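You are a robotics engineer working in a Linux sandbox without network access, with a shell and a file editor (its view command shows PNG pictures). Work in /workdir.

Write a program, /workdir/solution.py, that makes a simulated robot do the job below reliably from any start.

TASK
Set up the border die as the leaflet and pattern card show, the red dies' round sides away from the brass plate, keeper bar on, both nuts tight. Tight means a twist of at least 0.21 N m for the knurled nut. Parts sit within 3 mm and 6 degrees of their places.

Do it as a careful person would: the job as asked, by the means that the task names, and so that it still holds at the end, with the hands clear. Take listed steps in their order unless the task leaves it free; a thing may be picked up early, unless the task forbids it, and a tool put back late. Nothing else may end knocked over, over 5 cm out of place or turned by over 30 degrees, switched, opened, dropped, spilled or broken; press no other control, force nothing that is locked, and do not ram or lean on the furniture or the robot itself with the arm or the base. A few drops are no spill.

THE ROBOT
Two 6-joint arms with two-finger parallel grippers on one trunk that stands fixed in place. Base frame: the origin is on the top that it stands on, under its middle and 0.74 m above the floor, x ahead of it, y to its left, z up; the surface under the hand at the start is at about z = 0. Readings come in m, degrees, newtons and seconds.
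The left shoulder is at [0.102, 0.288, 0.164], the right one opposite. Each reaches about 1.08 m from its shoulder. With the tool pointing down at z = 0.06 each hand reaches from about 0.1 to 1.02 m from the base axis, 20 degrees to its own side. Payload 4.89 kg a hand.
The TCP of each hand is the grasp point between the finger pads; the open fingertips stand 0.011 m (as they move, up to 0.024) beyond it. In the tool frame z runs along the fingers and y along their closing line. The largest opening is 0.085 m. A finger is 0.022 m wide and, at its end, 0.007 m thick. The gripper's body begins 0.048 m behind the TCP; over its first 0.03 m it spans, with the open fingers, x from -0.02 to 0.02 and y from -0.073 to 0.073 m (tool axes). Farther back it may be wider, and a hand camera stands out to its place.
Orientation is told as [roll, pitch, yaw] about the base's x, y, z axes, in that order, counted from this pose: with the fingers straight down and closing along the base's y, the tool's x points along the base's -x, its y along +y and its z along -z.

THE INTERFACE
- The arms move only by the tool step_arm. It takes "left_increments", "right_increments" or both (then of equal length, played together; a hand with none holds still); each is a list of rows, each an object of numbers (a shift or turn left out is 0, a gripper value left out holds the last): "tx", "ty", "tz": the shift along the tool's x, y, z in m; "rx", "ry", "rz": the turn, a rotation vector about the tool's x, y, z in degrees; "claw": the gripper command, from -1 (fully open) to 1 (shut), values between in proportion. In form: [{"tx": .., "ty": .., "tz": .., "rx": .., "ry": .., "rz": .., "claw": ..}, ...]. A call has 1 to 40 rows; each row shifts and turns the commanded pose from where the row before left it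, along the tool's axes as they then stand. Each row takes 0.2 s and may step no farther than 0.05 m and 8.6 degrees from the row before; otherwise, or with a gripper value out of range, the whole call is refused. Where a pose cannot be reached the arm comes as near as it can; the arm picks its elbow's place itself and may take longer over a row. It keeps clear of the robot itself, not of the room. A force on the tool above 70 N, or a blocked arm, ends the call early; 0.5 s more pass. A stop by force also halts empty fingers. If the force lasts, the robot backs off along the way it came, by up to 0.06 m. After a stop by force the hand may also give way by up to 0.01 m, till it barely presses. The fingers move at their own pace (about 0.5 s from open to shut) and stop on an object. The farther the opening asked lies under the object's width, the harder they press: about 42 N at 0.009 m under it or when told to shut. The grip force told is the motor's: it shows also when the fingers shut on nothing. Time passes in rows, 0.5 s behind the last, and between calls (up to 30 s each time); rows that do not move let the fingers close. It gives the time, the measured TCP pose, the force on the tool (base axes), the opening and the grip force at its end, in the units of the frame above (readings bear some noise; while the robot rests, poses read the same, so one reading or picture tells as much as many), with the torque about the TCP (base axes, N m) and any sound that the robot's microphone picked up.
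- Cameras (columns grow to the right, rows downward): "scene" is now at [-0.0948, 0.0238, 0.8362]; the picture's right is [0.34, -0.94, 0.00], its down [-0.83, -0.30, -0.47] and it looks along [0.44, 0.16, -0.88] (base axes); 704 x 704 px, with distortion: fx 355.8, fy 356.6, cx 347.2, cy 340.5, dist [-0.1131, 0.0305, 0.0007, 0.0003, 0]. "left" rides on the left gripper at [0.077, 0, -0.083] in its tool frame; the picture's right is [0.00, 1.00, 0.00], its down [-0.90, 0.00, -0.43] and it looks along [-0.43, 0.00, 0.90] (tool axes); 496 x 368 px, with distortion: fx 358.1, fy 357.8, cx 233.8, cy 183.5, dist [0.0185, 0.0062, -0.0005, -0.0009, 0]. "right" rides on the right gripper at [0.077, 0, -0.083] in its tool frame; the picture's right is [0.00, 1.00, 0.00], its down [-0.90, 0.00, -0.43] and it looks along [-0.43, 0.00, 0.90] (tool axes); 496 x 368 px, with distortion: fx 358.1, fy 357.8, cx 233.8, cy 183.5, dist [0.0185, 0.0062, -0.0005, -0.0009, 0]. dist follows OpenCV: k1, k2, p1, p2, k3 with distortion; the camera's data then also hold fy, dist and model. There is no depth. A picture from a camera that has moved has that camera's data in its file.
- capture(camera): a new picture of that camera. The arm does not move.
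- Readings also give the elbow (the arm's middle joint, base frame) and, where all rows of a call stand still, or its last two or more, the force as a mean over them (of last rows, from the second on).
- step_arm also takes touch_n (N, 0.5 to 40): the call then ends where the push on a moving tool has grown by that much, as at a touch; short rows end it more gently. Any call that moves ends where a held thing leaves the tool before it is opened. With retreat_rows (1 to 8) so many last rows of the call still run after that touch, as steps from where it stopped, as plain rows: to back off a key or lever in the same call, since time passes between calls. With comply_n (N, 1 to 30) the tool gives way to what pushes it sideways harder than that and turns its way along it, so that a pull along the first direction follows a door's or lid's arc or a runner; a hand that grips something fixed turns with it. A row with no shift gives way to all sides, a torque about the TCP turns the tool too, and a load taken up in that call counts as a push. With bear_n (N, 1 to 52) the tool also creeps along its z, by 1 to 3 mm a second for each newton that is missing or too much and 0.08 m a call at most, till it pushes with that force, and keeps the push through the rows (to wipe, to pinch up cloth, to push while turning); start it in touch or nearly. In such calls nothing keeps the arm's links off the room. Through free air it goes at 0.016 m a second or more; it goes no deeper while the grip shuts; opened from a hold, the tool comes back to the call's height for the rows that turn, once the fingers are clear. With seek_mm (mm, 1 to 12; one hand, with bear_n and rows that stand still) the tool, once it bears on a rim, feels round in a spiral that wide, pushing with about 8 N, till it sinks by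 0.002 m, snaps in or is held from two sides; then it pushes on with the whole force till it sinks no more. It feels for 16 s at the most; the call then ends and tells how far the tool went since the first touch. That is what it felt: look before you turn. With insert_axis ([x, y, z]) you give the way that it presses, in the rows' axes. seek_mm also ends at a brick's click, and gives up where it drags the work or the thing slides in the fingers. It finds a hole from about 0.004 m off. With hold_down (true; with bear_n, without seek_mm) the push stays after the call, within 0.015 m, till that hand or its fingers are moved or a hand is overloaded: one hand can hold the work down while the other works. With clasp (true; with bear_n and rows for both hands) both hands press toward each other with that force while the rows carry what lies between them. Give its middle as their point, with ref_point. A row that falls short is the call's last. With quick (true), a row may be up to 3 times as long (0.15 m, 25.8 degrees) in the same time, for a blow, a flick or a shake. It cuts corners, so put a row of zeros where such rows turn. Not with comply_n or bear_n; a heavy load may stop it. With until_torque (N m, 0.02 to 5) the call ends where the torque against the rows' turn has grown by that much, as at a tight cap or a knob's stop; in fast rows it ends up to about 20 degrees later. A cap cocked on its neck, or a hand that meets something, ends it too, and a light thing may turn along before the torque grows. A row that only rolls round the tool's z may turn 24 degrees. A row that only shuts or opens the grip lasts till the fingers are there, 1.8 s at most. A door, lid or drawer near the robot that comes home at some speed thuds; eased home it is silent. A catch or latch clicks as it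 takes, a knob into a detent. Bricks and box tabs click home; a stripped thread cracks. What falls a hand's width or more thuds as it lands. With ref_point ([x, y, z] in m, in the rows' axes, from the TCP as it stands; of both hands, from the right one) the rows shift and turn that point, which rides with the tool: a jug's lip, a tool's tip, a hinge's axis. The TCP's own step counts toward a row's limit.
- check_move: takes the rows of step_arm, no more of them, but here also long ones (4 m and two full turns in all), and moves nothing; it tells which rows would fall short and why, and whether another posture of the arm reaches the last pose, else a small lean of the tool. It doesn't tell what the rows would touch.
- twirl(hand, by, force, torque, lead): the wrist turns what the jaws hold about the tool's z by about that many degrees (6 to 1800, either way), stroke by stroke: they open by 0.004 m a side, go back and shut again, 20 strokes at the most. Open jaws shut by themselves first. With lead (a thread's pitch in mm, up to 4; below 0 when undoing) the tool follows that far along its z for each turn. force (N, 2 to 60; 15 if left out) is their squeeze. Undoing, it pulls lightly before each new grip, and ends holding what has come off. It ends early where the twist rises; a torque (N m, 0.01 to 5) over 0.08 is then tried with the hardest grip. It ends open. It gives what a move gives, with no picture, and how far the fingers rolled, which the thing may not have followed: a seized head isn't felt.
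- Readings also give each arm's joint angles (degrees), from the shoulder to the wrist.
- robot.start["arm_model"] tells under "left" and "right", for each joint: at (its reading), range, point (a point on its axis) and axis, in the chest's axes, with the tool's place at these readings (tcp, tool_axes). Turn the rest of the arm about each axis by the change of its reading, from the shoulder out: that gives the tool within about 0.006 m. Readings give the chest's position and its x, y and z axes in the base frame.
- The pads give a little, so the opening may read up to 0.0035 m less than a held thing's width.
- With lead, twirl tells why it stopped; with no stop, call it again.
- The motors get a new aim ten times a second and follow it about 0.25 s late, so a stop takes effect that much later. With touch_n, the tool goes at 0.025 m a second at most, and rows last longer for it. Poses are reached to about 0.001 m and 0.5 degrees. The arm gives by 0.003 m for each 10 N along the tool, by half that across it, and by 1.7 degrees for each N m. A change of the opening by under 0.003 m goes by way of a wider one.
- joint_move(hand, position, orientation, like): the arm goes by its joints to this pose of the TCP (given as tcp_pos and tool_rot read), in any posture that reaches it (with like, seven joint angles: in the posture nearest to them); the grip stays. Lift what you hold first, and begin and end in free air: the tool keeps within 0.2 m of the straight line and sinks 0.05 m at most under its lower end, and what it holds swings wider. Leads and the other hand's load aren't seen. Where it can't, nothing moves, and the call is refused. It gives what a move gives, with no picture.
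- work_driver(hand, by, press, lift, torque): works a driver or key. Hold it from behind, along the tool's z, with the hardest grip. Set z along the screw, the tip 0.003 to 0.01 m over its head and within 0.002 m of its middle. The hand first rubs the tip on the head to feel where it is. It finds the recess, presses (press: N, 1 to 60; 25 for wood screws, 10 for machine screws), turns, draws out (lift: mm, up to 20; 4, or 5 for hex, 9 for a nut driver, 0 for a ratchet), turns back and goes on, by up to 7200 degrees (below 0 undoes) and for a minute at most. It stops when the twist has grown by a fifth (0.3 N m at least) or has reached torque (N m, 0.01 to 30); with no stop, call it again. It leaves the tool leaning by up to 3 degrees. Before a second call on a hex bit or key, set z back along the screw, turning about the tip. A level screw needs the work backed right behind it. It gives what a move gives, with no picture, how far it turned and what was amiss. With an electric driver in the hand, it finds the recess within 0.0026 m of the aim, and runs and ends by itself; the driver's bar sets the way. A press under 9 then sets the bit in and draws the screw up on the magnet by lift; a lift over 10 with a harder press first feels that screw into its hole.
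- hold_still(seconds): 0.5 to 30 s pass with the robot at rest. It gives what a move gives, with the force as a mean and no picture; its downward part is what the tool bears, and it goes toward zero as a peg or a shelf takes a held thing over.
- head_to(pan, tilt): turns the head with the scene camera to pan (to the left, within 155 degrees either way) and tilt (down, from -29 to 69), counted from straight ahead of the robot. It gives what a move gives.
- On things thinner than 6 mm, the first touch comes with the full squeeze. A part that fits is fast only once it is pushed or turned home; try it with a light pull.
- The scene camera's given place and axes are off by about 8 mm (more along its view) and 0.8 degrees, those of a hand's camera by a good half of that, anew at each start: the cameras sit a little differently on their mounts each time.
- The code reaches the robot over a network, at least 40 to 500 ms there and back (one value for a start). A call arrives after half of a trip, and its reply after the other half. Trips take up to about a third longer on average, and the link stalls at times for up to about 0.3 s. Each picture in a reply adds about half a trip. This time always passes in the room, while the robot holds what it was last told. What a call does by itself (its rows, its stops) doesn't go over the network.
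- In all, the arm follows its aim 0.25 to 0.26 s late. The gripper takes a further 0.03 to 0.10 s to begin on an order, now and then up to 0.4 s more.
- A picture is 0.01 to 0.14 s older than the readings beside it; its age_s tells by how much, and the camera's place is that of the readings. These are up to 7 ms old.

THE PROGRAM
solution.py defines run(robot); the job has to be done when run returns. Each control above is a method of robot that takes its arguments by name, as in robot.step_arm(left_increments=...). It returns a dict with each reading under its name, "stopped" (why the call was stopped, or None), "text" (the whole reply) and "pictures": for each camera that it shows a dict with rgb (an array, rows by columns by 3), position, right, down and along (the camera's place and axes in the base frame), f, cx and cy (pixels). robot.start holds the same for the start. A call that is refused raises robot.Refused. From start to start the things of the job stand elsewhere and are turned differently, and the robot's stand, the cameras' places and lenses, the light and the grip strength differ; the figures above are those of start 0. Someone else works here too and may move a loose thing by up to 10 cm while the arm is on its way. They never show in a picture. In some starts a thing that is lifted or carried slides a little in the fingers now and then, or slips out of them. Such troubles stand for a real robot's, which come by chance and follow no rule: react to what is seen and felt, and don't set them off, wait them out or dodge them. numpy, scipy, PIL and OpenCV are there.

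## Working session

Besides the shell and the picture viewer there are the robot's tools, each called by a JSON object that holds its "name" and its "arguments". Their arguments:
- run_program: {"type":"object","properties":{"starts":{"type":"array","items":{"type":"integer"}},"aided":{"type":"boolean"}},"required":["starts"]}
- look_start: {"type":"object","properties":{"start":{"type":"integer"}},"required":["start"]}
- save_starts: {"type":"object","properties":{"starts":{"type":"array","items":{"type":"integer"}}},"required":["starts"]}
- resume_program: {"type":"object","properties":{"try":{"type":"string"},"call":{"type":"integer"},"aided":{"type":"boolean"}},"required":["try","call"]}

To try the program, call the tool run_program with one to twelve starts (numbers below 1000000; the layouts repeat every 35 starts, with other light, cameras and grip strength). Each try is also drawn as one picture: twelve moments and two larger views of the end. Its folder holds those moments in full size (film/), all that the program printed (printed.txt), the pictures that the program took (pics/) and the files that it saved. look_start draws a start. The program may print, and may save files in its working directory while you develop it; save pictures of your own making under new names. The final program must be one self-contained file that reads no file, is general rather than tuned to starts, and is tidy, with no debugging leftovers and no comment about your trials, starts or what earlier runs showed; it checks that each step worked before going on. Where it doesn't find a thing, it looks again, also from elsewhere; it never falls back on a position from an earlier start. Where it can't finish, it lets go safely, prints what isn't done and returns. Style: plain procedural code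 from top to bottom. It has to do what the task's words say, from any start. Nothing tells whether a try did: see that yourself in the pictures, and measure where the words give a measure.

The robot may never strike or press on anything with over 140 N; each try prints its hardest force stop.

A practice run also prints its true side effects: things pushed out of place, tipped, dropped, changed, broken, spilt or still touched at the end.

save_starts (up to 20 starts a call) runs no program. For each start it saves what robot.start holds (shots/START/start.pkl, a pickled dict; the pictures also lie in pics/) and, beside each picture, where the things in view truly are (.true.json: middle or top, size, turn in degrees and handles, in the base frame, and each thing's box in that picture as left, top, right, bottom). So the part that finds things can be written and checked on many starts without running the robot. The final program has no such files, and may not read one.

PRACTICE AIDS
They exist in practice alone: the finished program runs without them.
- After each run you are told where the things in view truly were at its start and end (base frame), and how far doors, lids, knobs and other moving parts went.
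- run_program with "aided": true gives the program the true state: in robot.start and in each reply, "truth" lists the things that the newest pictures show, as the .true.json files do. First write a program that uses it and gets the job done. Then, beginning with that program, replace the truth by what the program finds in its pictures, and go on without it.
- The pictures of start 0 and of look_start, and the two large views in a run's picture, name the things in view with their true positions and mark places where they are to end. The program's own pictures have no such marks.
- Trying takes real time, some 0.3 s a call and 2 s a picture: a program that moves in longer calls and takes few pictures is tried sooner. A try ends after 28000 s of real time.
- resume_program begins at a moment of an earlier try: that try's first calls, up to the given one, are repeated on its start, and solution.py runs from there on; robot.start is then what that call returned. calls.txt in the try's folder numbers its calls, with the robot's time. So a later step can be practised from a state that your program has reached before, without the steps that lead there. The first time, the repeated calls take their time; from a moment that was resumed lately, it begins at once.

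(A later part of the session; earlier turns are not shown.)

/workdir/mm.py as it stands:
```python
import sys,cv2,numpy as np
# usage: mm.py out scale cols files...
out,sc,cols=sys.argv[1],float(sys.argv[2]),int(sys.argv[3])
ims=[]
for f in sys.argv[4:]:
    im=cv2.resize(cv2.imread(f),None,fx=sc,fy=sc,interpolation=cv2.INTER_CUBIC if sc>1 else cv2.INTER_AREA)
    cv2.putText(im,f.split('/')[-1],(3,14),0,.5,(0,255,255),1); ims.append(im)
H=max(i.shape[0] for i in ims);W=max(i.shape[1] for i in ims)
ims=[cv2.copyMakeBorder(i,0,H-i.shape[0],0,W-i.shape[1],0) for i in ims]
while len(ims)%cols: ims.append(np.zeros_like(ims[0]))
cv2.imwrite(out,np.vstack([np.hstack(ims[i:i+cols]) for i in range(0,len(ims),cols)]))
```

{"name": "run_program", "arguments": {"starts": [1]}}

```text
start 1: the program ran to its end; ended at 67 s after 55 calls; force stops 0; side effects: none; picture: runs/005_start1/film.png
truly, at the start (base frame, m): red scale die middle [0.396, 0.064, 0.025], turned -57.0 degrees; yellow dot die middle [0.473, -0.252, 0.025], turned -148.0 degrees; red scale die middle [0.169, -0.047, 0.025], turned -114.0 degrees; blue ring die middle [0.206, 0.073, 0.025], turned -8.0 degrees; green star die middle [0.068, 0.07, 0.025], turned -56.0 degrees; blue ring die middle [0.347, -0.274, 0.025], turned -144.0 degrees; red scale die middle [0.15, -0.246, 0.025], turned 163.0 degrees; yellow dot die middle [0.11, 0.127, 0.025], turned 28.0 degrees; red scale die middle [0.279, -0.425, 0.025], turned 151.0 degrees; keeper bar middle [0.461, -0.05, 0.005], turned -84.0 degrees; knurled nut middle [0.409, 0.197, 0.007], turned 113.0 degrees; knurled nut middle [0.228, -0.172, 0.007], turned -139.0 degrees; die leaflet middle [0.634, 0.05, 0.133], turned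 -88.0 degrees; pattern card middle [0.48, -0.475, 0.05], turned -100.0 degrees; white line die middle [0.32, -0.32, 0.025], turned -96.0 degrees
truly, at the end (base frame, m): red scale die middle [0.396, 0.064, 0.025], turned -57.0 degrees; yellow dot die middle [0.473, -0.252, 0.025], turned -148.0 degrees; red scale die middle [0.169, -0.047, 0.025], turned -114.0 degrees; blue ring die middle [0.206, 0.073, 0.025], turned -8.0 degrees; green star die middle [0.068, 0.07, 0.025], turned -56.0 degrees; blue ring die middle [0.347, -0.274, 0.025], turned -144.0 degrees; red scale die middle [0.15, -0.246, 0.025], turned 163.0 degrees; yellow dot die middle [0.11, 0.127, 0.025], turned 28.0 degrees; red scale die middle [0.279, -0.425, 0.025], turned 151.0 degrees; keeper bar middle [0.461, -0.05, 0.005], turned -84.0 degrees; knurled nut middle [0.409, 0.197, 0.007], turned 113.0 degrees; knurled nut middle [0.228, -0.172, 0.007], turned -139.0 degrees; white line die middle [0.32, -0.32, 0.025], turned -96.0 degrees; pattern card middle [0.48, -0.475, 0.05], turned -100.0 degrees; white line die middle [0.255, 0.32, 0.025], turned 7.0 degrees; die leaflet middle [0.634, 0.05, 0.133], turned -88.0 degrees
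.0] None 36.0 [28.8, 16.7, 0.0, 111.4, 106.1, 78.3, 26.5] [-0.2, -1.1, -0.2] 0.0851
right [0.4295 0.064  0.0723] [0, 25, 0] -> err [-1.9 -0.3 -0.4] [0.1, 24.7, 0.0] None 37.9 [34.4, 32.3, 0.0, 87.8, 99.3, 76.3, 31.8] [-0.3, -0.5, -0.2] 0.0851
right [0.3755 0.0522 0.0873] [0, -30, 30] -> err [ 0.2  0.7 -0.1] [0.1, -30.2, 30.2] None 40.5 [46.0, 17.8, 0.0, 127.2, 174.3, 97.8, 13.8] [1.2, -0.2, 0.3] 0.0851
right [0.4714 0.07   0.0595] [0, 10, 0] -> err [-0.4  0.3  1. ] [0.0, 9.9, -0.2] None 43.0 [35.7, 31.9, 0.0, 90.8, 114.7, 84.2, 35.5] [0.1, 0.5, -0.5] 0.0851
right [0.4426 0.197  0.0393] [0, 25, 0] -> err [-1.5  1.9  0.1] [0.2, 24.8, 0.0] None 44.6 [42.2, 48.4, 0.0, 64.8, 94.4, 73.5, 39.5] [0.0, -0.5, -1.3] 0.0851
right [0.3929 0.1877 0.0662] [0, -25, 30] -> err [-1.3  1.2  0. ] [0.1, -25.2, 30.1] None 47.2 [53.7, 32.0, 0.0, 103.4, 158.7, 99.8, 21.6] [-0.1, -0.1, -0.2] 0.0851
right [0.3895 0.1    0.1498] [0, 0, 0] -> err [-0.9 -0.3  1. ] [0.0, 0.0, -0.1] None 49.3 [45.1, 20.2, 0.0, 95.5, 115.7, 90.0, 45.2] [-0.2, 0.3, -0.3] 0.0851
right [0.5018 0.155  0.2645] [0, -35, 0] -> err [-0.9  0.3  0.2] [-0.1, -35.0, 0.0] None 51.3 [50.4, 24.3, 0.0, 85.0, 133.2, 116.3, 44.8] [0.1, 0.1, 0.8] 0.0851
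right [0.5018 0.     0.2645] [0, -35, 0] -> err [ 0.1 -0.1  0.8] [-0.1, -35.0, 0.0] None 53.2 [39.2, 8.0, 0.0, 107.6, 144.0, 111.3, 33.8] [-0.7, 0.2, 0.4] 0.0851
right [ 0.5018 -0.1     0.2645] [0, -35, 0] -> err [-1.6  0.1  0.4] [-0.1, -35.0, 0.0] None 54.8 [29.0, -2.2, 0.0, 119.1, 148.4, 106.2, 24.5] [0.0, 0.0, -0.4] 0.0851
right [ 0.4705 -0.08    0.1827] [0, -30, 0] -> err [ 0.5 -0.9 -0.6] [0.0, -30.2, -0.3] None 56.2 [32.1, 3.6, 0.0, 124.4, 154.2, 105.6, 28.7] [0.5, -0.4, -0.1] 0.0851
right [0.4705 0.1    0.1827] [0, -30, 0] -> err [ 0.7  1.4 -1.7] [0.1, -30.2, -0.1] None 58.1 [48.0, 21.3, 0.0, 100.5, 143.0, 111.9, 43.9] [0.6, 0.1, 0.4] 0.0851
right [ 0.42 -0.05  0.2 ] [0, 0, 0] -> err [-2.1 -0.5 -0.4] [0.1, 0.0, -0.2] None 59.9 [30.8, 4.4, 0.0, 107.5, 112.0, 89.9, 31.0] [0.8, 1.2, 0.5] 0.0851
right [ 0.5027 -0.252   0.075 ] [0, 20, 0] -> err [-0.8 -0.7  2.7] [0.0, 19.9, -0.2] None 62.1 [3.6, 16.8, 0.0, 109.3, 106.4, 88.7, 3.5] [-0.5, -0.5, 0.2] 0.0851
right [ 0.4525 -0.2402  0.0873] [0, -30, -30] -> err [-0.4 -0.3  0.1] [-0.1, -30.3, -29.9] None 64.7 [19.0, 5.3, 0.0, 141.2, 167.4, 112.4, 44.7] [-0.2, 0.2, 0.4] 0.0851
right [ 0.42 -0.25  0.2 ] [0, 0, 0] -> err [ 0.2 -0.1  1.3] [0.2, -0.2, 0.1] None 67.0 [5.5, -12.8, 0.0, 123.0, 110.5, 89.8, 5.4] [0.3, -1.1, 0.1] 0.0851
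```

```bash
cd /workdir; head -20 runs/005_start1/printed.txt | cut -c1-220; cat > pk.py <<'E'
import sys,pickle,cv2,os
d=sys.argv[1]
import glob
for f in sorted(glob.glob(d+'/s*.pkl')):
    o=pickle.load(open(f,'rb')); cv2.imwrite(f[:-4]+'.png',o['pic']['rgb'][:,:,::-1])
E
python3 pk.py runs/005_start1; P=runs/005_start1; python3 mm.py v/a.png 1.5 2 $P/s17.png $P/s18.png $P/s19.png $P/s20.png;  python3 mm.py v/b.png 1.5 2 $P/s08.png $P/s09.png $P/s11.png $P/s12.png $P/s13.png $P/s15.png
```

```text
left [0.4  0.45 0.33] [0, 0, 0] -> err [-2.4  1.  -0.6] [0.0, 0.0, 0.0] None 2.6 [-28.5, -25.1, 0.0, 111.8, 86.7, 90.0, -28.5] [0.3, 0.5, -0.2] 0.0852
right [ 0.35 -0.03  0.33] [0, 0, 0] -> err [1.9 1.4 2.4] [0.0, 0.0, 0.0] None 4.9 [37.4, -3.0, 0.0, 95.0, 92.0, 90.0, 37.4] [-0.2, 0.2, 0.1] 0.0851
[0.3521, -0.0287, 0.3325] [0.0, 0.0, 0.0] 5.7
[0.3521, -0.0287, 0.3324] [0.0, 0.0, 0.0] 6.5
[0.3521, -0.0287, 0.3324] [0.0, 0.0, 0.0] 7.2
right [ 0.3521 -0.      0.2423] [0, 25, 0] -> err [0.5 0.4 1.2] [0.0, 25.1, 0.1] None 9.0 [33.4, 11.5, 0.0, 90.5, 80.6, 76.6, 30.7] [-0.1, 0.0, -0.3] 0.0851
right [ 0.2362 -0.      0.206 ] [0, -10, 0] -> err [-1.  -0.1  0.8] [0.1, -10.0, 0.0] None 11.1 [54.7, -5.6, 0.0, 118.5, 118.8, 98.1, 54.2] [-0.4, -0.3, 0.0] 0.0851
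right [0.294  0.045  0.2179] [0, 0, -60] -> err [ 0.3 -0.1  1. ] [0.0, 0.1, -60.0] None 13.7 [48.3, 4.3, 0.0, 104.6, 109.0, 89.9, 108.3] [1.0, -0.1, 0.4] 0.0851
right [0.32   0.0305 0.1728] [0, 0, -90] -> err [0.5 1.4 1. ] [-0.1, -0.1, -90.0] None 15.6 [45.1, 6.9, 0.0, 108.7, 115.6, 90.0, 135.1] [-1.5, -0.5, 0.4] 0.0851
right [ 0.311  -0.      0.1276] [0, 0, 0] -> err [ 0.7 -0.8 -0.9] [0.0, 0.2, 0.1] None 19.0 [43.1, 6.0, 0.0, 117.7, 123.6, 89.9, 43.0] [-0.4, -0.8, -0.2] 0.0851
right [ 0.32   -0.0305  0.1728] [0, 0, 90] -> err [-0.3  0.2 -0.2] [0.0, -0.2, 90.0] None 22.4 [39.6, -0.4, 0.0, 116.9, 116.6, 89.8, -50.4] [-0.1, 0.0, 0.3] 0.0851
right [ 0.365  -0.026   0.2179] [0, 0, 150] -> err [-0.3  1.3 -0.1] [-0.1, 0.0, 150.0] None 25.1 [36.8, 1.4, 0.0, 107.9, 109.4, 90.0, -113.2] [0.0, 0.4, 0.2] 0.0851
right [ 0.32   -0.159   0.1376] [0, 0, 90] -> err [-0.2  0.1 -0.3] [0.0, -0.1, 89.8] None 27.7 [23.8, -12.9, 0.0, 133.4, 120.5, 89.9, -66.1] [-0.8, -0.4, -0.4] 0.0851
right [ 0.3534 -0.15    0.0923] [0, 25, 0] -> err [-0.   0.1  0.2] [-0.1, 25.1, 0.0] None 31.2 [18.1, 7.3, 0.0, 119.2, 102.4, 82.5, 16.5] [0.2, -0.9, -0.8] 0.0851
right [ 0.2881 -0.15    0.103 ] [0, -30, 0] -> err [ 0.3  0.9 -1.1] [0.0, -30.2, 0.0] None 33.6 [41.0, -9.6, 0.0, 152.3, 166.5, 109.2, 36.9] [1.1, -0.7, -0.7] 0.0851
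right [ 0.3535 -0.05    0.0723] [0, 25, 0] -> err [-0.9 -0.3 -0.3] [0.1, 24.8, 0.0] None 36.0 [28.8, 16.7, 0.0, 111.4, 106.1, 78.3, 26.5] [-0.2, -1.1, -0.2] 0.0851
right [0.4295 0.064  0.0723] [0, 25, 0] -> err [-1.9 -0.3 -0.4] [0.1, 24.7, 0.0] None 37.9 [34.4, 32.3, 0.0, 87.8, 99.3, 76.3, 31.8] [-0.3, -0.5, -0.2] 0.0851
right [0.3755 0.0522 0.0873] [0, -30, 30] -> err [ 0.2  0.7 -0.1] [0.1, -30.2, 30.2] None 40.5 [46.0, 17.8, 0.0, 127.2, 174.3, 97.8, 13.8] [1.2, -0.2, 0.3] 0.0851
right [0.4714 0.07   0.0595] [0, 10, 0] -> err [-0.4  0.3  1. ] [0.0, 9.9, -0.2] None 43.0 [35.7, 31.9, 0.0, 90.8, 114.7, 84.2, 35.5] [0.1, 0.5, -0.5] 0.0851
right [0.4426 0.197  0.0393] [0, 25, 0] -> err [-1.5  1.9  0.1] [0.2, 24.8, 0.0] None 44.6 [42.2, 48.4, 0.0, 64.8, 94.4, 73.5, 39.5] [0.0, -0.5, -1.3] 0.0851
```

View /workdir/v/a.png

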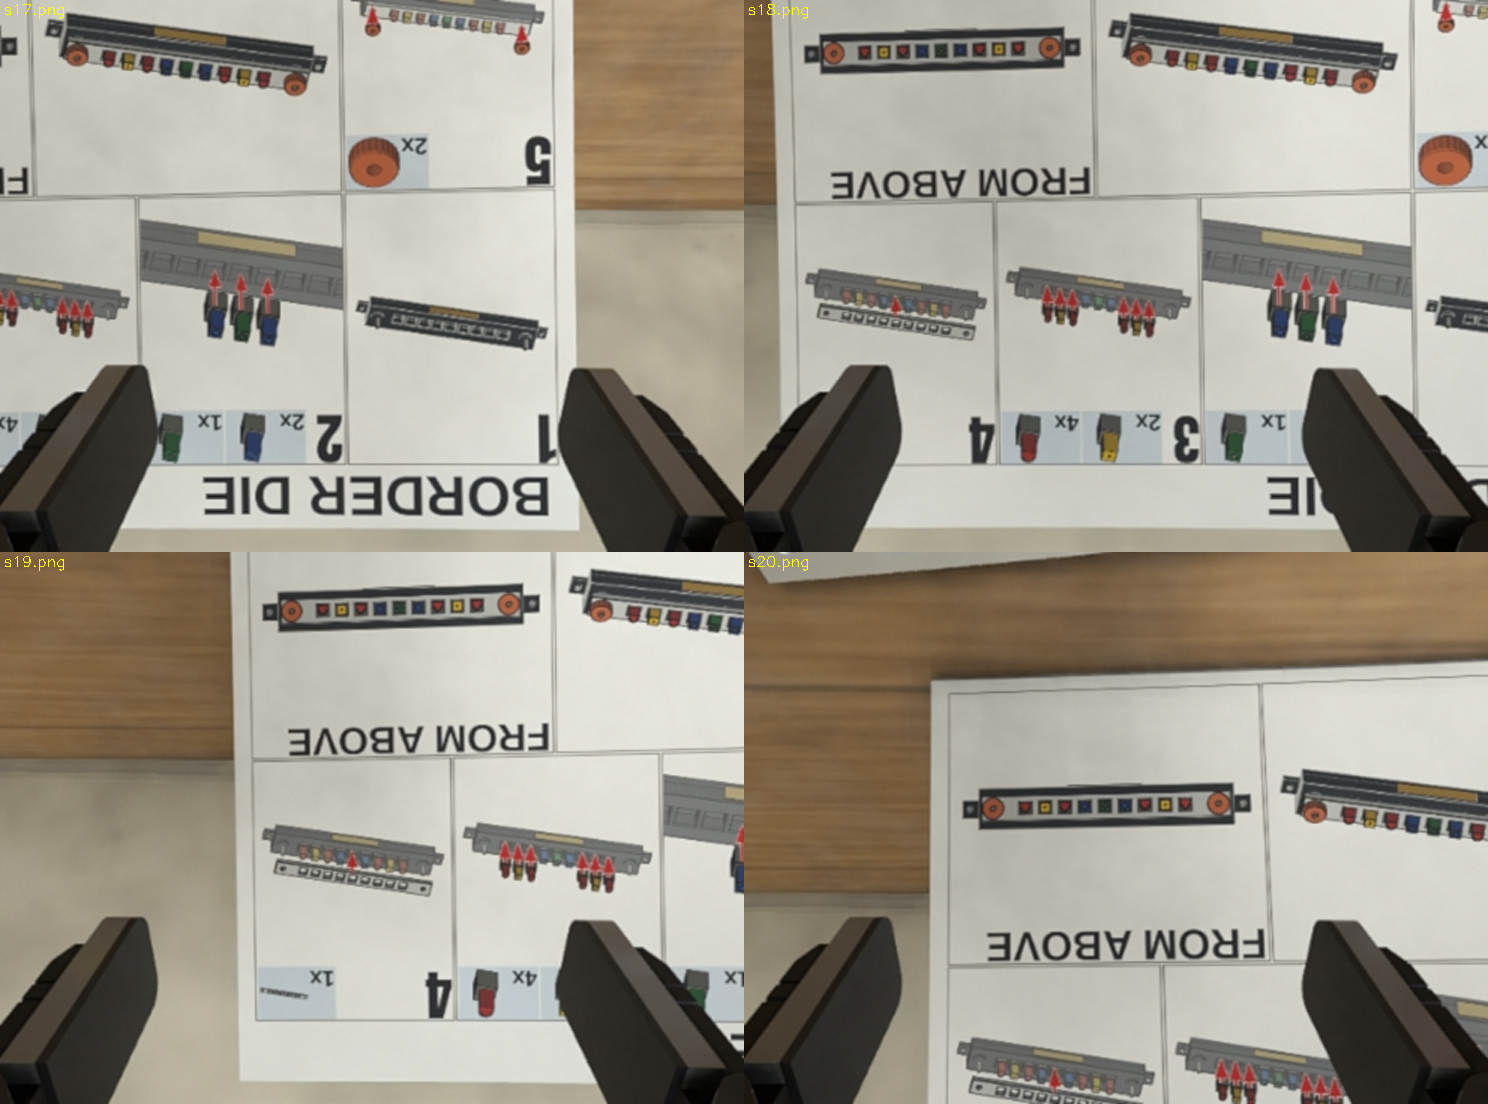

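View /workdir/v/b.png

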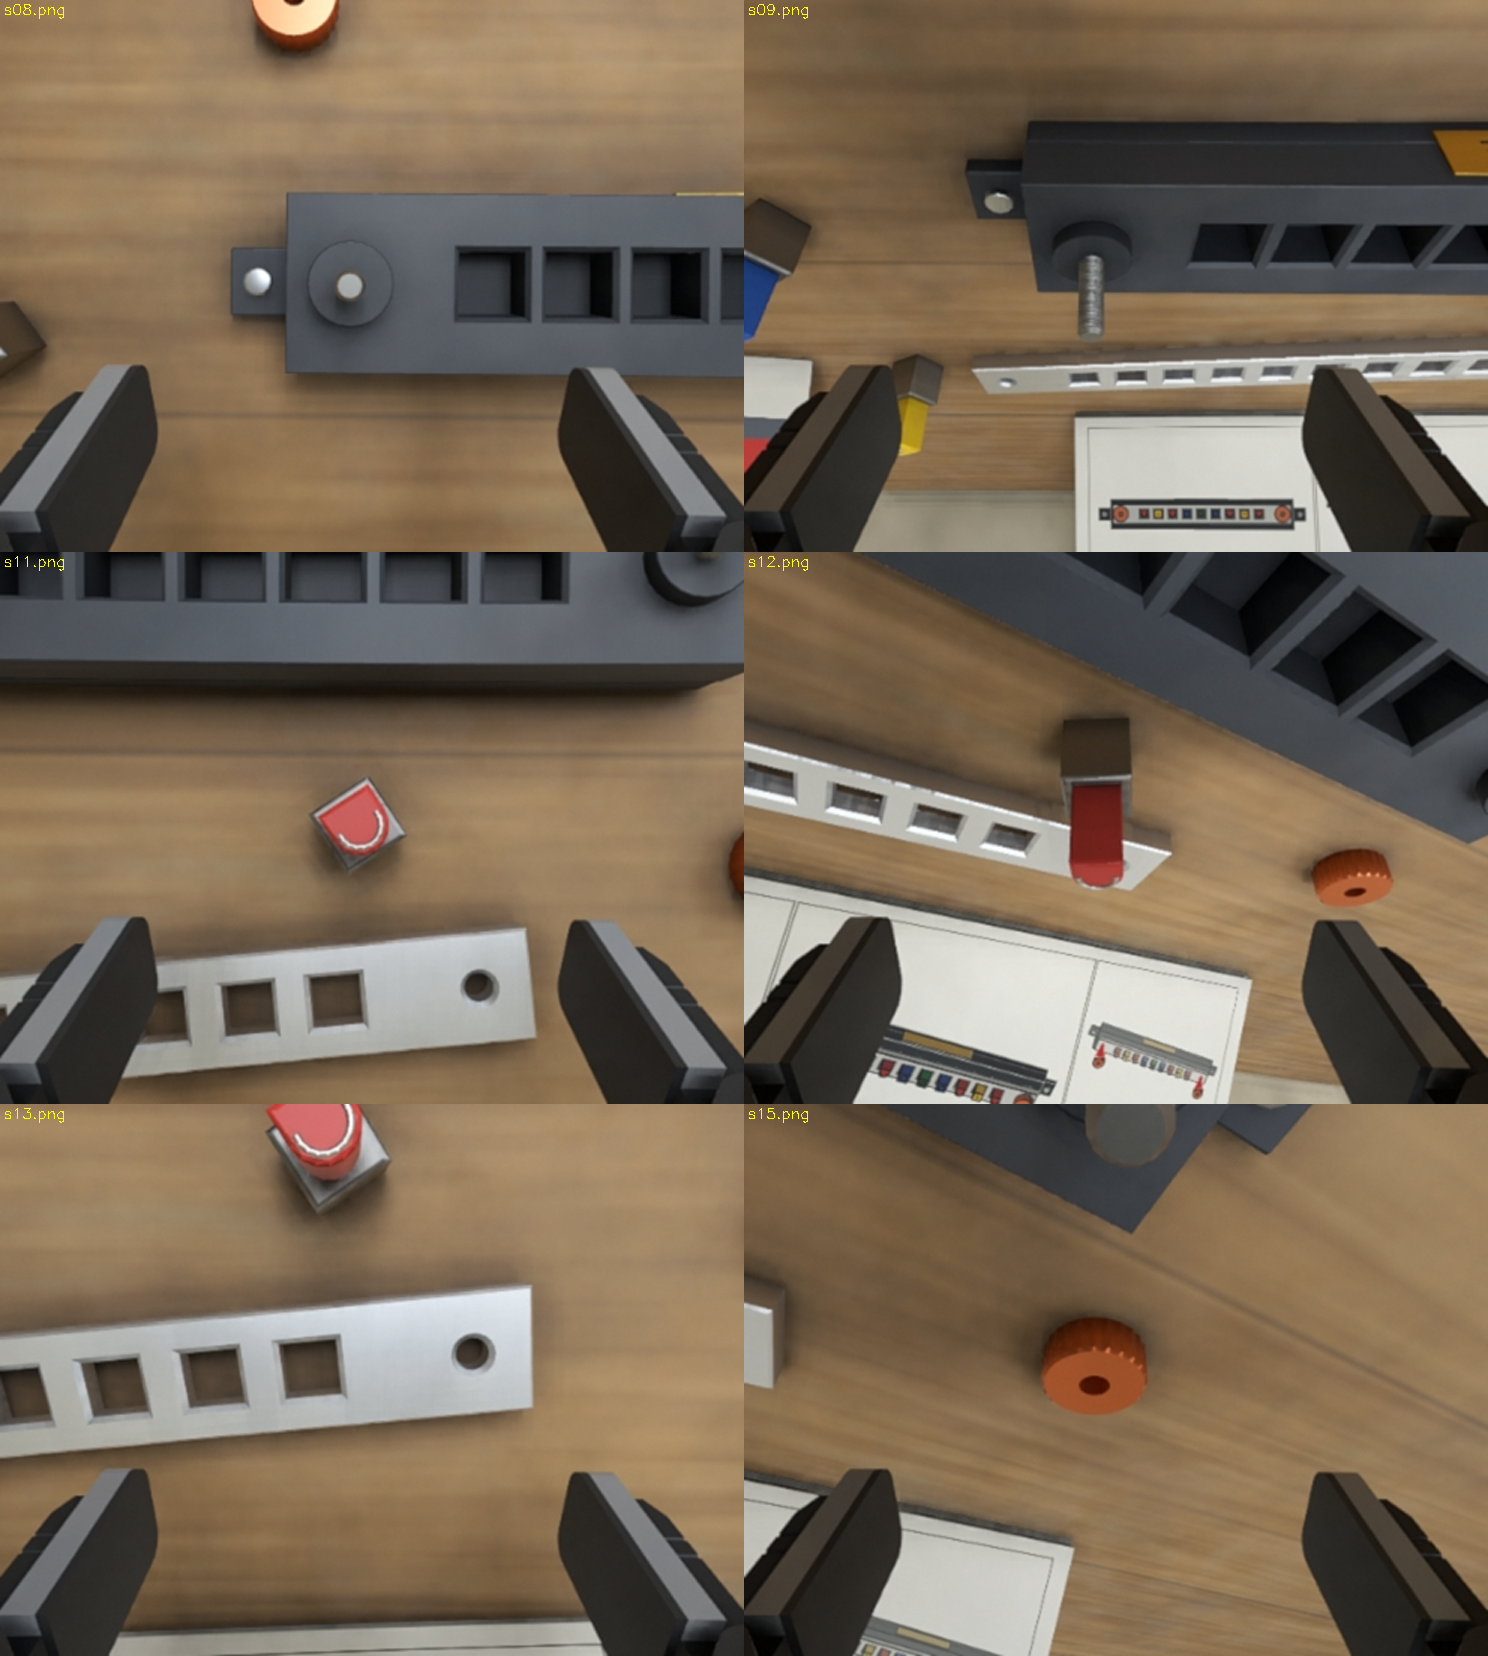

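```bash
cd /workdir; cat > crop.py <<'E'
import sys,cv2,numpy as np
# crop.py out scale cols  file:x0,y0,w,h[:gain] ...
out,sc,cols=sys.argv[1],float(sys.argv[2]),int(sys.argv[3]); ims=[]
for a in sys.argv[4:]:
    p=a.split(':'); x,y,w,h=map(int,p[1].split(',')); im=cv2.imread(p[0])[y:y+h,x:x+w]
    if len(p)>2: im=np.clip(im*float(p[2]),0,255).astype(np.uint8)
    ims.append(cv2.resize(im,None,fx=sc,fy=sc,interpolation=cv2.INTER_CUBIC))
H=max(i.shape[0] for i in ims);W=max(i.shape[1] for i in ims)
ims=[cv2.copyMakeBorder(i,0,H-i.shape[0],0,W-i.shape[1],0) for i in ims]
while len(ims)%cols: ims.append(np.zeros_like(ims[0]))
cv2.imwrite(out,np.vstack([np.hstack(ims[i:i+cols]) for i in range(0,len(ims),cols)]))
E
P=runs/005_start1; python3 crop.py v/a.png 4.5 2 $P/s08.png:280,140,160,110:2.2 $P/s09.png:170,125,200,110:2.2 $P/s11.png:170,130,140,110 $P/s12.png:170,100,140,130:1.4 $P/s10.png:150,130,160,110:2.2 $P/s13.png:190,110,180,110
```

```text
(no output)
```

View /workdir/v/a.png

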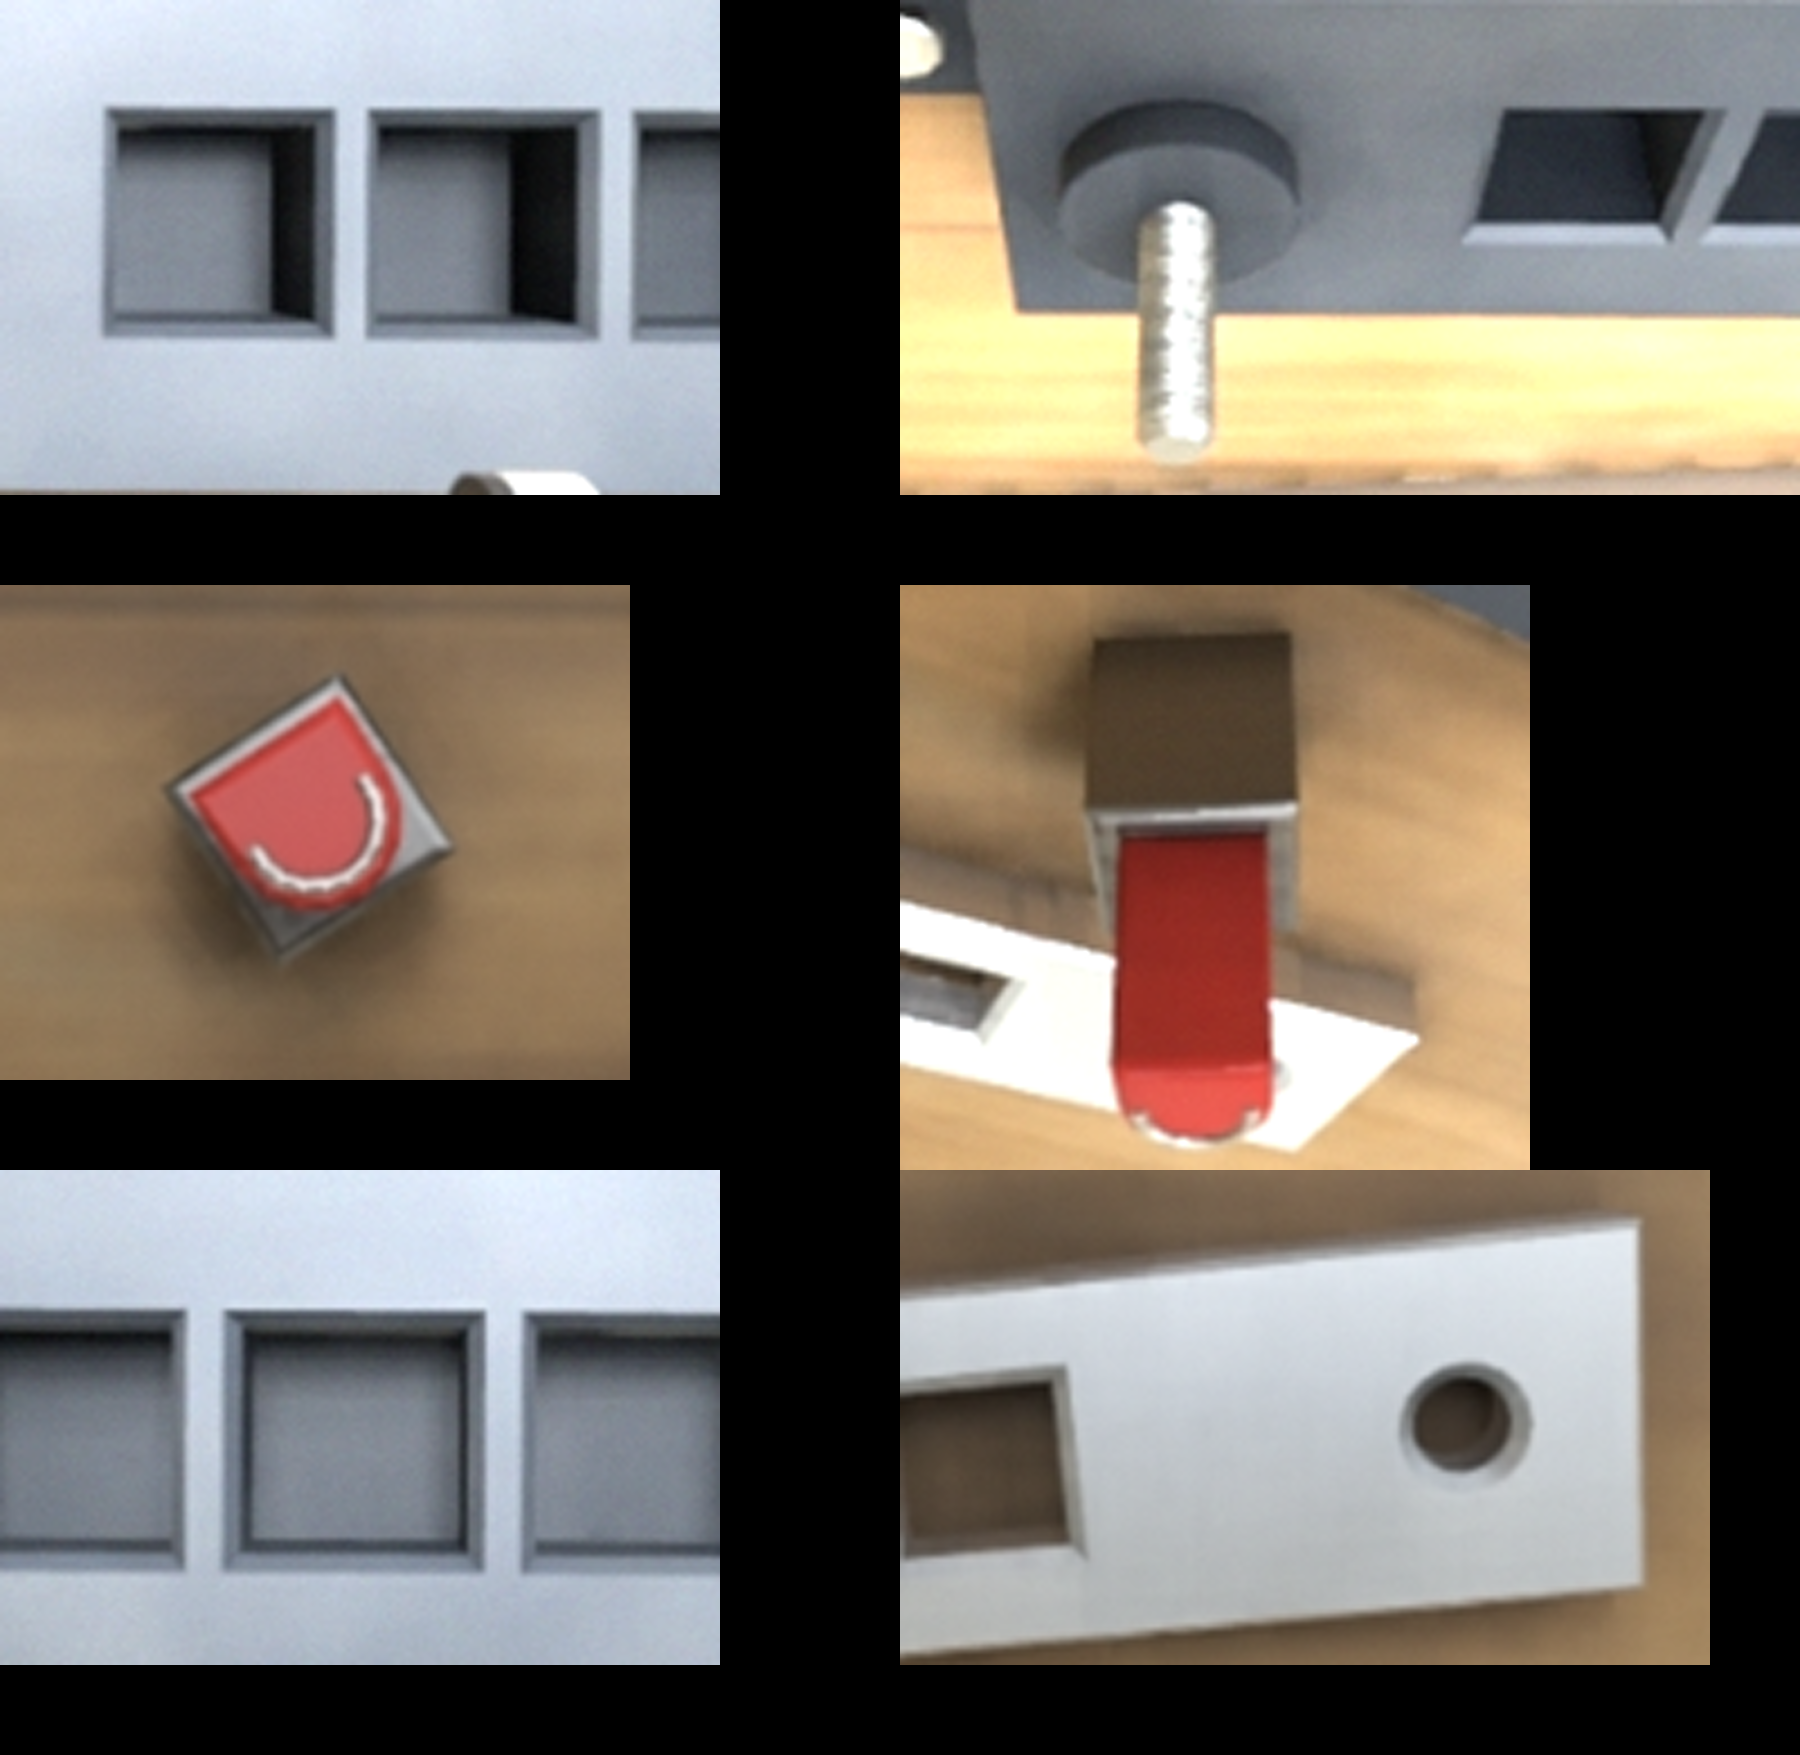

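```bash
cd /workdir; cat > vis0.py <<'E'
import numpy as np, cv2, pickle, glob
from scipy.spatial.transform import Rotation as Rot
from scipy.optimize import least_squares
def cam_pose(pic,fix):
    R=np.array([pic['right'],pic['down'],pic['along']]).T
    u,_,v=np.linalg.svd(R); R=u@v
    return np.array(pic['position'])+R@fix[:3], R@cv2.Rodrigues(np.array(fix[3:6],float))[0]
def project(pic,fix,P):
    c,R=cam_pose(pic,fix); q=(np.atleast_2d(P)-c)@R
    x,y=q[:,0]/q[:,2],q[:,1]/q[:,2]; k1,k2,p1,p2,k3=pic['dist']; r=x*x+y*y; g=1+r*(k1+r*(k2+r*k3))
    return np.c_[pic['f']*(x*g+2*p1*x*y+p2*(r+2*x*x))+pic['cx'],pic['fy']*(y*g+p1*(r+2*y*y)+2*p2*x*y)+pic['cy']]
def rays(pic,fix,uv):
    K=np.array([[pic['f'],0,pic['cx']],[0,pic['fy'],pic['cy']],[0,0,1]])
    n=cv2.undistortPoints(np.array(uv,float).reshape(-1,1,2),K,np.array(pic['dist'])).reshape(-1,2)
    c,R=cam_pose(pic,fix); return c,np.c_[n,np.ones(len(n))]@R.T
def onplane(pic,fix,uv,z):
    c,d=rays(pic,fix,uv); return c+d*((z-c[2])/d[:,2])[:,None]
def load(d): return [pickle.load(open(f,'rb')) for f in sorted(glob.glob(d+'/s*.pkl'))]
def seg(a,b,n,m=0.15):
    a,b=np.array(a,float),np.array(b,float); t=np.linspace(m,1-m,n)[:,None]
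    return np.c_[a+(b-a)*t,np.tile((b-a)/np.linalg.norm(b-a),(n,1))]
def rect(cx,cy,l,w,z,nl,nw,m=0.15):
    c=[(cx+i*l/2,cy+j*w/2,z) for i,j in((-1,-1),(1,-1),(1,1),(-1,1))]
    return np.vstack([seg(c[k],c[(k+1)%4],(nl,nw)[k%2],m*(w/l if k%2==0 else 1)) for k in range(4)])
def circ(cx,cy,r,z,n):
    a=np.arange(n)*2*np.pi/n
    return np.c_[cx+r*np.cos(a),cy+r*np.sin(a),np.full(n,z),-np.sin(a),np.cos(a),np.zeros(n)]
def place(E,x,y,yaw,z=0):
    R=Rot.from_euler('z',yaw).as_matrix(); return np.c_[E[:,:3]@R.T+[x,y,z],E[:,3:]@R.T]
def search(img,pic,fix,E,w):
    uv=project(pic,fix,E[:,:3]); t=project(pic,fix,E[:,:3]+E[:,3:]*1e-3)-uv; t/=np.linalg.norm(t,axis=1)[:,None]+1e-9
    n=np.c_[-t[:,1],t[:,0]]; s=np.arange(-w-1,w+1.01,0.5)
    prof=0
    for o in(-1,0,1):
        g=(uv[:,None]+n[:,None]*s[None,:,None]+t[:,None]*o).astype(np.float32)
        prof=prof+cv2.remap(img,g[...,0],g[...,1],cv2.INTER_LINEAR)/3
    G=np.linalg.norm(prof[:,2:]-prof[:,:-2],axis=2); ss=s[1:-1]
    k=np.argmax((G*np.exp(-0.5*(ss/w)**2))[:,1:-1],axis=1)+1; i=np.arange(len(k))
    a,b,c=G[i,k-1],G[i,k],G[i,k+1]
    d=ss[k]+0.5*np.clip(0.5*(a-c)/(a-2*b+c-1e-9),-1,1)
    H,W=img.shape[:2]
    ok=(b>=a)&(b>=c)&(b>3)&(uv[:,0]>4)&(uv[:,0]<W-5)&(uv[:,1]>4)&(uv[:,1]<H-5)
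    ok&=~((uv[:,1]>238)&((uv[:,0]<112)|(uv[:,0]>366)))
    return uv+n*d[:,None],n,ok
def draw(pic,fix,E,sc=3):
    im=cv2.resize(pic['rgb'][:,:,::-1],None,fx=sc,fy=sc,interpolation=cv2.INTER_CUBIC)
    for u in project(pic,fix,E[:,:3]):
        if abs(u).max()<1e4: cv2.circle(im,tuple(int(v) for v in (u+.5)*sc),1,(0,255,0),-1)
    return im
E
cat > geo.py <<'E'
from vis0 import *
V=load('runs/005_start1')
pics=[v['pic'] for v in V]
# hand-picked corner points (picture, u, v at 1.5x) for a first fit
for z in(0.02,0.025,0.03):
    print(z,onplane(pics[8],np.zeros(6),np.array([[287,193],[286,372],[455,246],[531,246],[350,284]])/1.5,z).round(4).tolist())
    print(z,onplane(pics[9],np.zeros(6),np.array([[1023-744,184],[1038-744,292],[1200-744,224],[1275-744,224]])/1.5,z).round(4).tolist())
print(pics[8]['position'],pics[9]['position'])
E
python3 geo.py;  P=runs/005_start1; python3 mm.py v/a.png 1 3 $P/s0[0-7].png $P/s10.png
```

```text
0.02 [[0.2931, -0.171, 0.02], [0.3528, -0.1714, 0.02], [0.3107, -0.115, 0.02], [0.3108, -0.0898, 0.02], [0.3234, -0.15, 0.02]]
0.02 [[0.299, -0.1706, 0.02], [0.3595, -0.1714, 0.02], [0.3178, -0.1142, 0.02], [0.3178, -0.0895, 0.02]]
0.025 [[0.2938, -0.1704, 0.025], [0.3519, -0.1707, 0.025], [0.311, -0.116, 0.025], [0.311, -0.0914, 0.025], [0.3233, -0.15, 0.025]]
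0.025 [[0.2939, -0.1697, 0.025], [0.3517, -0.1704, 0.025], [0.3118, -0.1158, 0.025], [0.3118, -0.0921, 0.025]]
0.03 [[0.2945, -0.1698, 0.03], [0.3509, -0.1701, 0.03], [0.3112, -0.1169, 0.03], [0.3113, -0.0931, 0.03], [0.3232, -0.15, 0.03]]
0.03 [[0.2887, -0.1687, 0.03], [0.3438, -0.1694, 0.03], [0.3058, -0.1173, 0.03], [0.3058, -0.0947, 0.03]]
[ 0.3194 -0.1493  0.1992] [ 0.1808 -0.149   0.1342]
```

View /workdir/v/a.png

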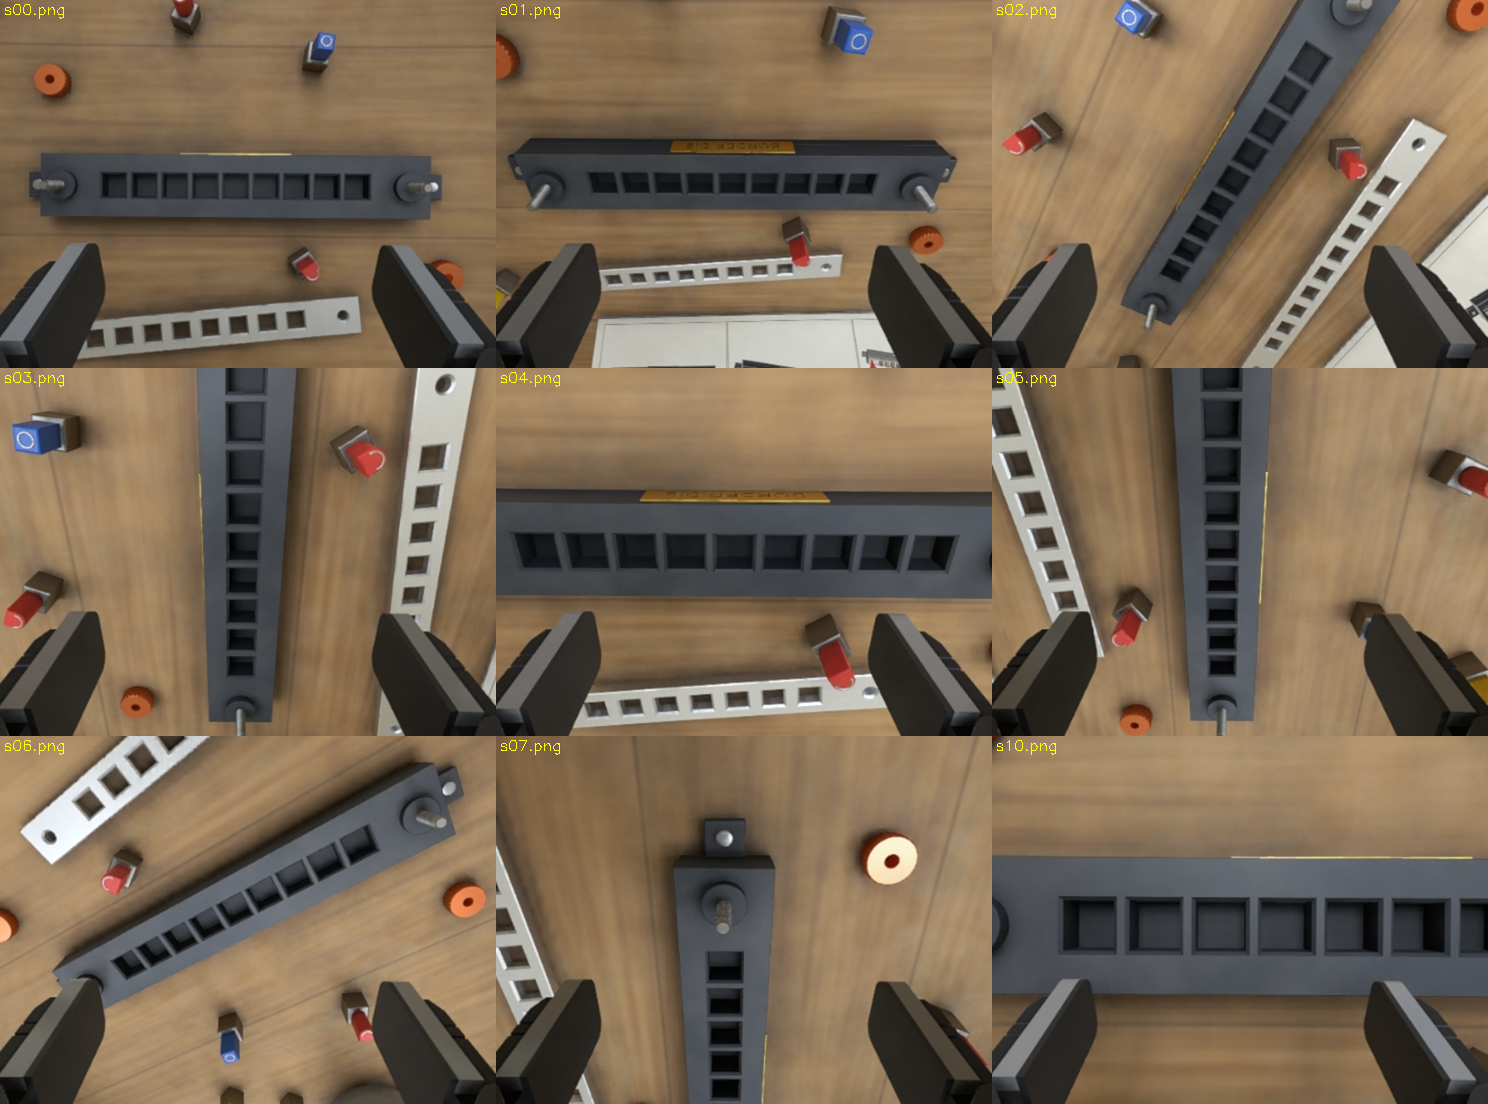

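```bash
cd /workdir; cat > geo.py <<'E'
from vis0 import *
np.set_printoptions(precision=4,suppress=True,linewidth=200)
V=load('runs/005_start1'); pics=[v['pic'] for v in V][:12]
imgs=[cv2.GaussianBlur(p['rgb'].astype(np.float32),(0,0),0.6) for p in pics]
names='x y yaw H L W pitch mouth stud bossr bossz'.split()
def model(q):
    x,y,yaw,H,L,W,pitch,m,sd,br,bz=q
    E=[rect(0,0,L,W,H,60,10)]+[rect(i*pitch,0,m,m,H,4,4,0.2) for i in range(-4,5)]+[circ(s*sd,0,br,bz,24) for s in(-1,1)]
    return place(np.vstack(E),x,y,yaw)
q=np.r_[0.32,0.0,np.pi/2,0.026,0.344,0.058,0.028,0.024,0.152,0.013,0.032,np.zeros(6)]
for it,w in enumerate((8,8,6,5,4,3,3,2,2,2,1.5,1.5)):
    obs=[search(im,p,q[11:],model(q[:11]),w) for im,p in zip(imgs,pics)]
    def res(v,sep=False):
        E=model(v[:11]); r=[((project(p,v[11:],E[:,:3])-u)*n).sum(1)[ok] for p,(u,n,ok) in zip(pics,obs)]
        if sep: return r
        return np.concatenate(r+[(v[3:11]-q[3:11])*(1e5 if it<3 else 1)])
    q=least_squares(res,q,loss='cauchy',f_scale=max(.3,w/4),x_scale=1e-3).x
    r=res(q,True); print(w,np.median(np.abs(np.concatenate(r))).round(3),q[:11],q[11:14]*1e3,np.degrees(q[14:]))
print([np.median(abs(a)).round(2) for a in r])
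# per view free shift
for p,(u,n,ok) in zip(pics,obs):
    def f(v): 
        qq=q[:11].copy(); qq[:3]+=v[:3]; qq[3]+=v[3]; qq[10]+=v[3]; return ((project(p,q[11:],model(qq)[:,:3])-u)*n).sum(1)[ok]
    v=least_squares(f,np.zeros(4),loss='cauchy',f_scale=.3,x_scale=1e-3).x; print((v[[0,1,3]]*1e3).round(2),np.degrees(v[2]).round(2),np.median(abs(f(v))).round(2))
np.save('fix1.npy',q[11:])
cv2.imwrite('v/a.png',np.vstack([np.hstack([draw(pics[i],q[11:],model(q[:11]),2) for i in j]) for j in((8,9),(3,6))]))
E
python3 geo.py
```

```text
8 0.904 [0.3248 0.0003 1.5727 0.026  0.344  0.0566 0.0272 0.0228 0.152  0.0123 0.032 ] [-1.3638  3.3926  4.6043] [ 0.2951  0.045  -0.4442]
8 0.667 [0.3253 0.0004 1.5715 0.026  0.344  0.0561 0.027  0.0221 0.152  0.0123 0.032 ] [-1.6805  3.4575  5.7521] [ 0.2437  0.0137 -0.4465]
6 0.626 [0.3253 0.0004 1.5714 0.026  0.344  0.0561 0.027  0.0221 0.152  0.0123 0.032 ] [-1.6697  3.4408  5.8546] [ 0.2317 -0.0043 -0.4495]
5 0.532 [0.3253 0.0005 1.5717 0.0263 0.3452 0.0561 0.027  0.022  0.1524 0.0125 0.0329] [-1.9606  3.5632  5.0758] [ 0.2284  0.0541 -0.4572]
4 0.476 [0.3254 0.0005 1.572  0.0264 0.3454 0.0561 0.027  0.0219 0.1525 0.0126 0.033 ] [-2.0814  3.6584  4.9668] [ 0.2384  0.0748 -0.4685]
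3 0.426 [0.3254 0.0005 1.5721 0.0264 0.3456 0.0561 0.027  0.0218 0.1525 0.0126 0.033 ] [-2.0833  3.7438  4.9383] [ 0.2539  0.0731 -0.4786]
3 0.433 [0.3254 0.0005 1.572  0.0264 0.3455 0.0561 0.027  0.0219 0.1524 0.0126 0.033 ] [-2.1172  3.7356  4.9566] [ 0.2514  0.0815 -0.4695]
2 0.361 [0.3254 0.0005 1.5721 0.0265 0.3454 0.0561 0.027  0.0218 0.1525 0.0126 0.033 ] [-2.1796  3.8472  4.9873] [ 0.2711  0.0921 -0.4703]
2 0.369 [0.3254 0.0005 1.5723 0.0265 0.3455 0.0561 0.027  0.0218 0.1524 0.0126 0.033 ] [-2.1717  3.8246  5.036 ] [ 0.2712  0.0923 -0.4793]
2 0.372 [0.3254 0.0005 1.5722 0.0265 0.3454 0.0561 0.027  0.0218 0.1524 0.0126 0.033 ] [-2.1817  3.8099  5.0746] [ 0.2666  0.0936 -0.4732]
1.5 0.244 [0.3254 0.0005 1.5721 0.0265 0.3456 0.0561 0.027  0.0217 0.1525 0.0126 0.033 ] [-2.1318  3.8572  4.9882] [ 0.2748  0.0819 -0.4692]
1.5 0.256 [0.3254 0.0004 1.5721 0.0265 0.3455 0.0561 0.027  0.0217 0.1525 0.0126 0.0329] [-2.1344  3.8019  5.0797] [ 0.2677  0.0812 -0.4711]
[np.float64(0.36), np.float64(0.13), np.float64(0.24), np.float64(0.23), np.float64(0.56), np.float64(0.33), np.float64(0.21), np.float64(0.32), np.float64(0.37), np.float64(0.26), np.float64(0.35), np.float64(0.26)]
[ 0.12  0.05 -0.45] -0.06 0.25
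[-0.05  0.02  0.11] 0.02 0.12
[-0.07  0.01 -0.1 ] -0.01 0.28
[-0.09  1.01  0.93] 0.02 0.2
[ 0.23 -0.03  0.16] 0.01 0.48
[-0.03  0.65 -0.8 ] 0.0 0.27
[ 0.17 -0.09  0.08] -0.06 0.14
[-0.16  0.54 -0.48] 0.07 0.23
[-0.22  0.15 -0.72] 0.17 0.31
[-0.01 -0.15 -0.02] 0.03 0.24
[-0.12  0.07  0.21] 0.09 0.29
[-0.1   0.04 -0.3 ] 0.03 0.18
```

```bash
cd /workdir; cat > geo2.py <<'E'
from vis0 import *
V=load('runs/005_start1'); pics=[v['pic'] for v in V]
fix=np.load('fix1.npy')
def ortho(pic,z,x0,x1,y0,y1,res,gain=1):
    X,Y=np.meshgrid(np.arange(x0,x1,res),np.arange(y0,y1,res),indexing='ij')
    uv=project(pic,fix,np.c_[X.ravel(),Y.ravel(),np.full(X.size,z)]).reshape(*X.shape,2).astype(np.float32)
    return np.clip(cv2.remap(pic['rgb'][:,:,::-1],uv[...,0],uv[...,1],cv2.INTER_CUBIC)*float(gain),0,255).astype(np.uint8)
ims=[]
for i in(8,9,7,0,1,6):
    im=ortho(pics[i],0.0265,0.29,0.36,-0.20,-0.06,0.0002,2)
    for k in range(-4,-1):
        for s in(-1,1):
            v=int((0.0004+k*0.027+s*0.012+0.2)/0.0002); cv2.line(im,(v,100),(v,110),(0,255,0)); cv2.line(im,(v,245),(v,255),(0,255,0))
    for s in(-.028,-.012,.012,.028):
        u=int((0.3254+s-0.29)/0.0002); cv2.line(im,(370,u),(390,u),(0,255,0))
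    v=int((0.0004-0.1725+0.2)/0.0002); cv2.line(im,(v,20),(v,60),(0,255,0))
    ims.append(im)
cv2.imwrite('v/a.png',np.vstack([np.hstack(ims[i:i+2]) for i in(0,2,4)]))
E
python3 geo2.py
```

```text
(no output)
```

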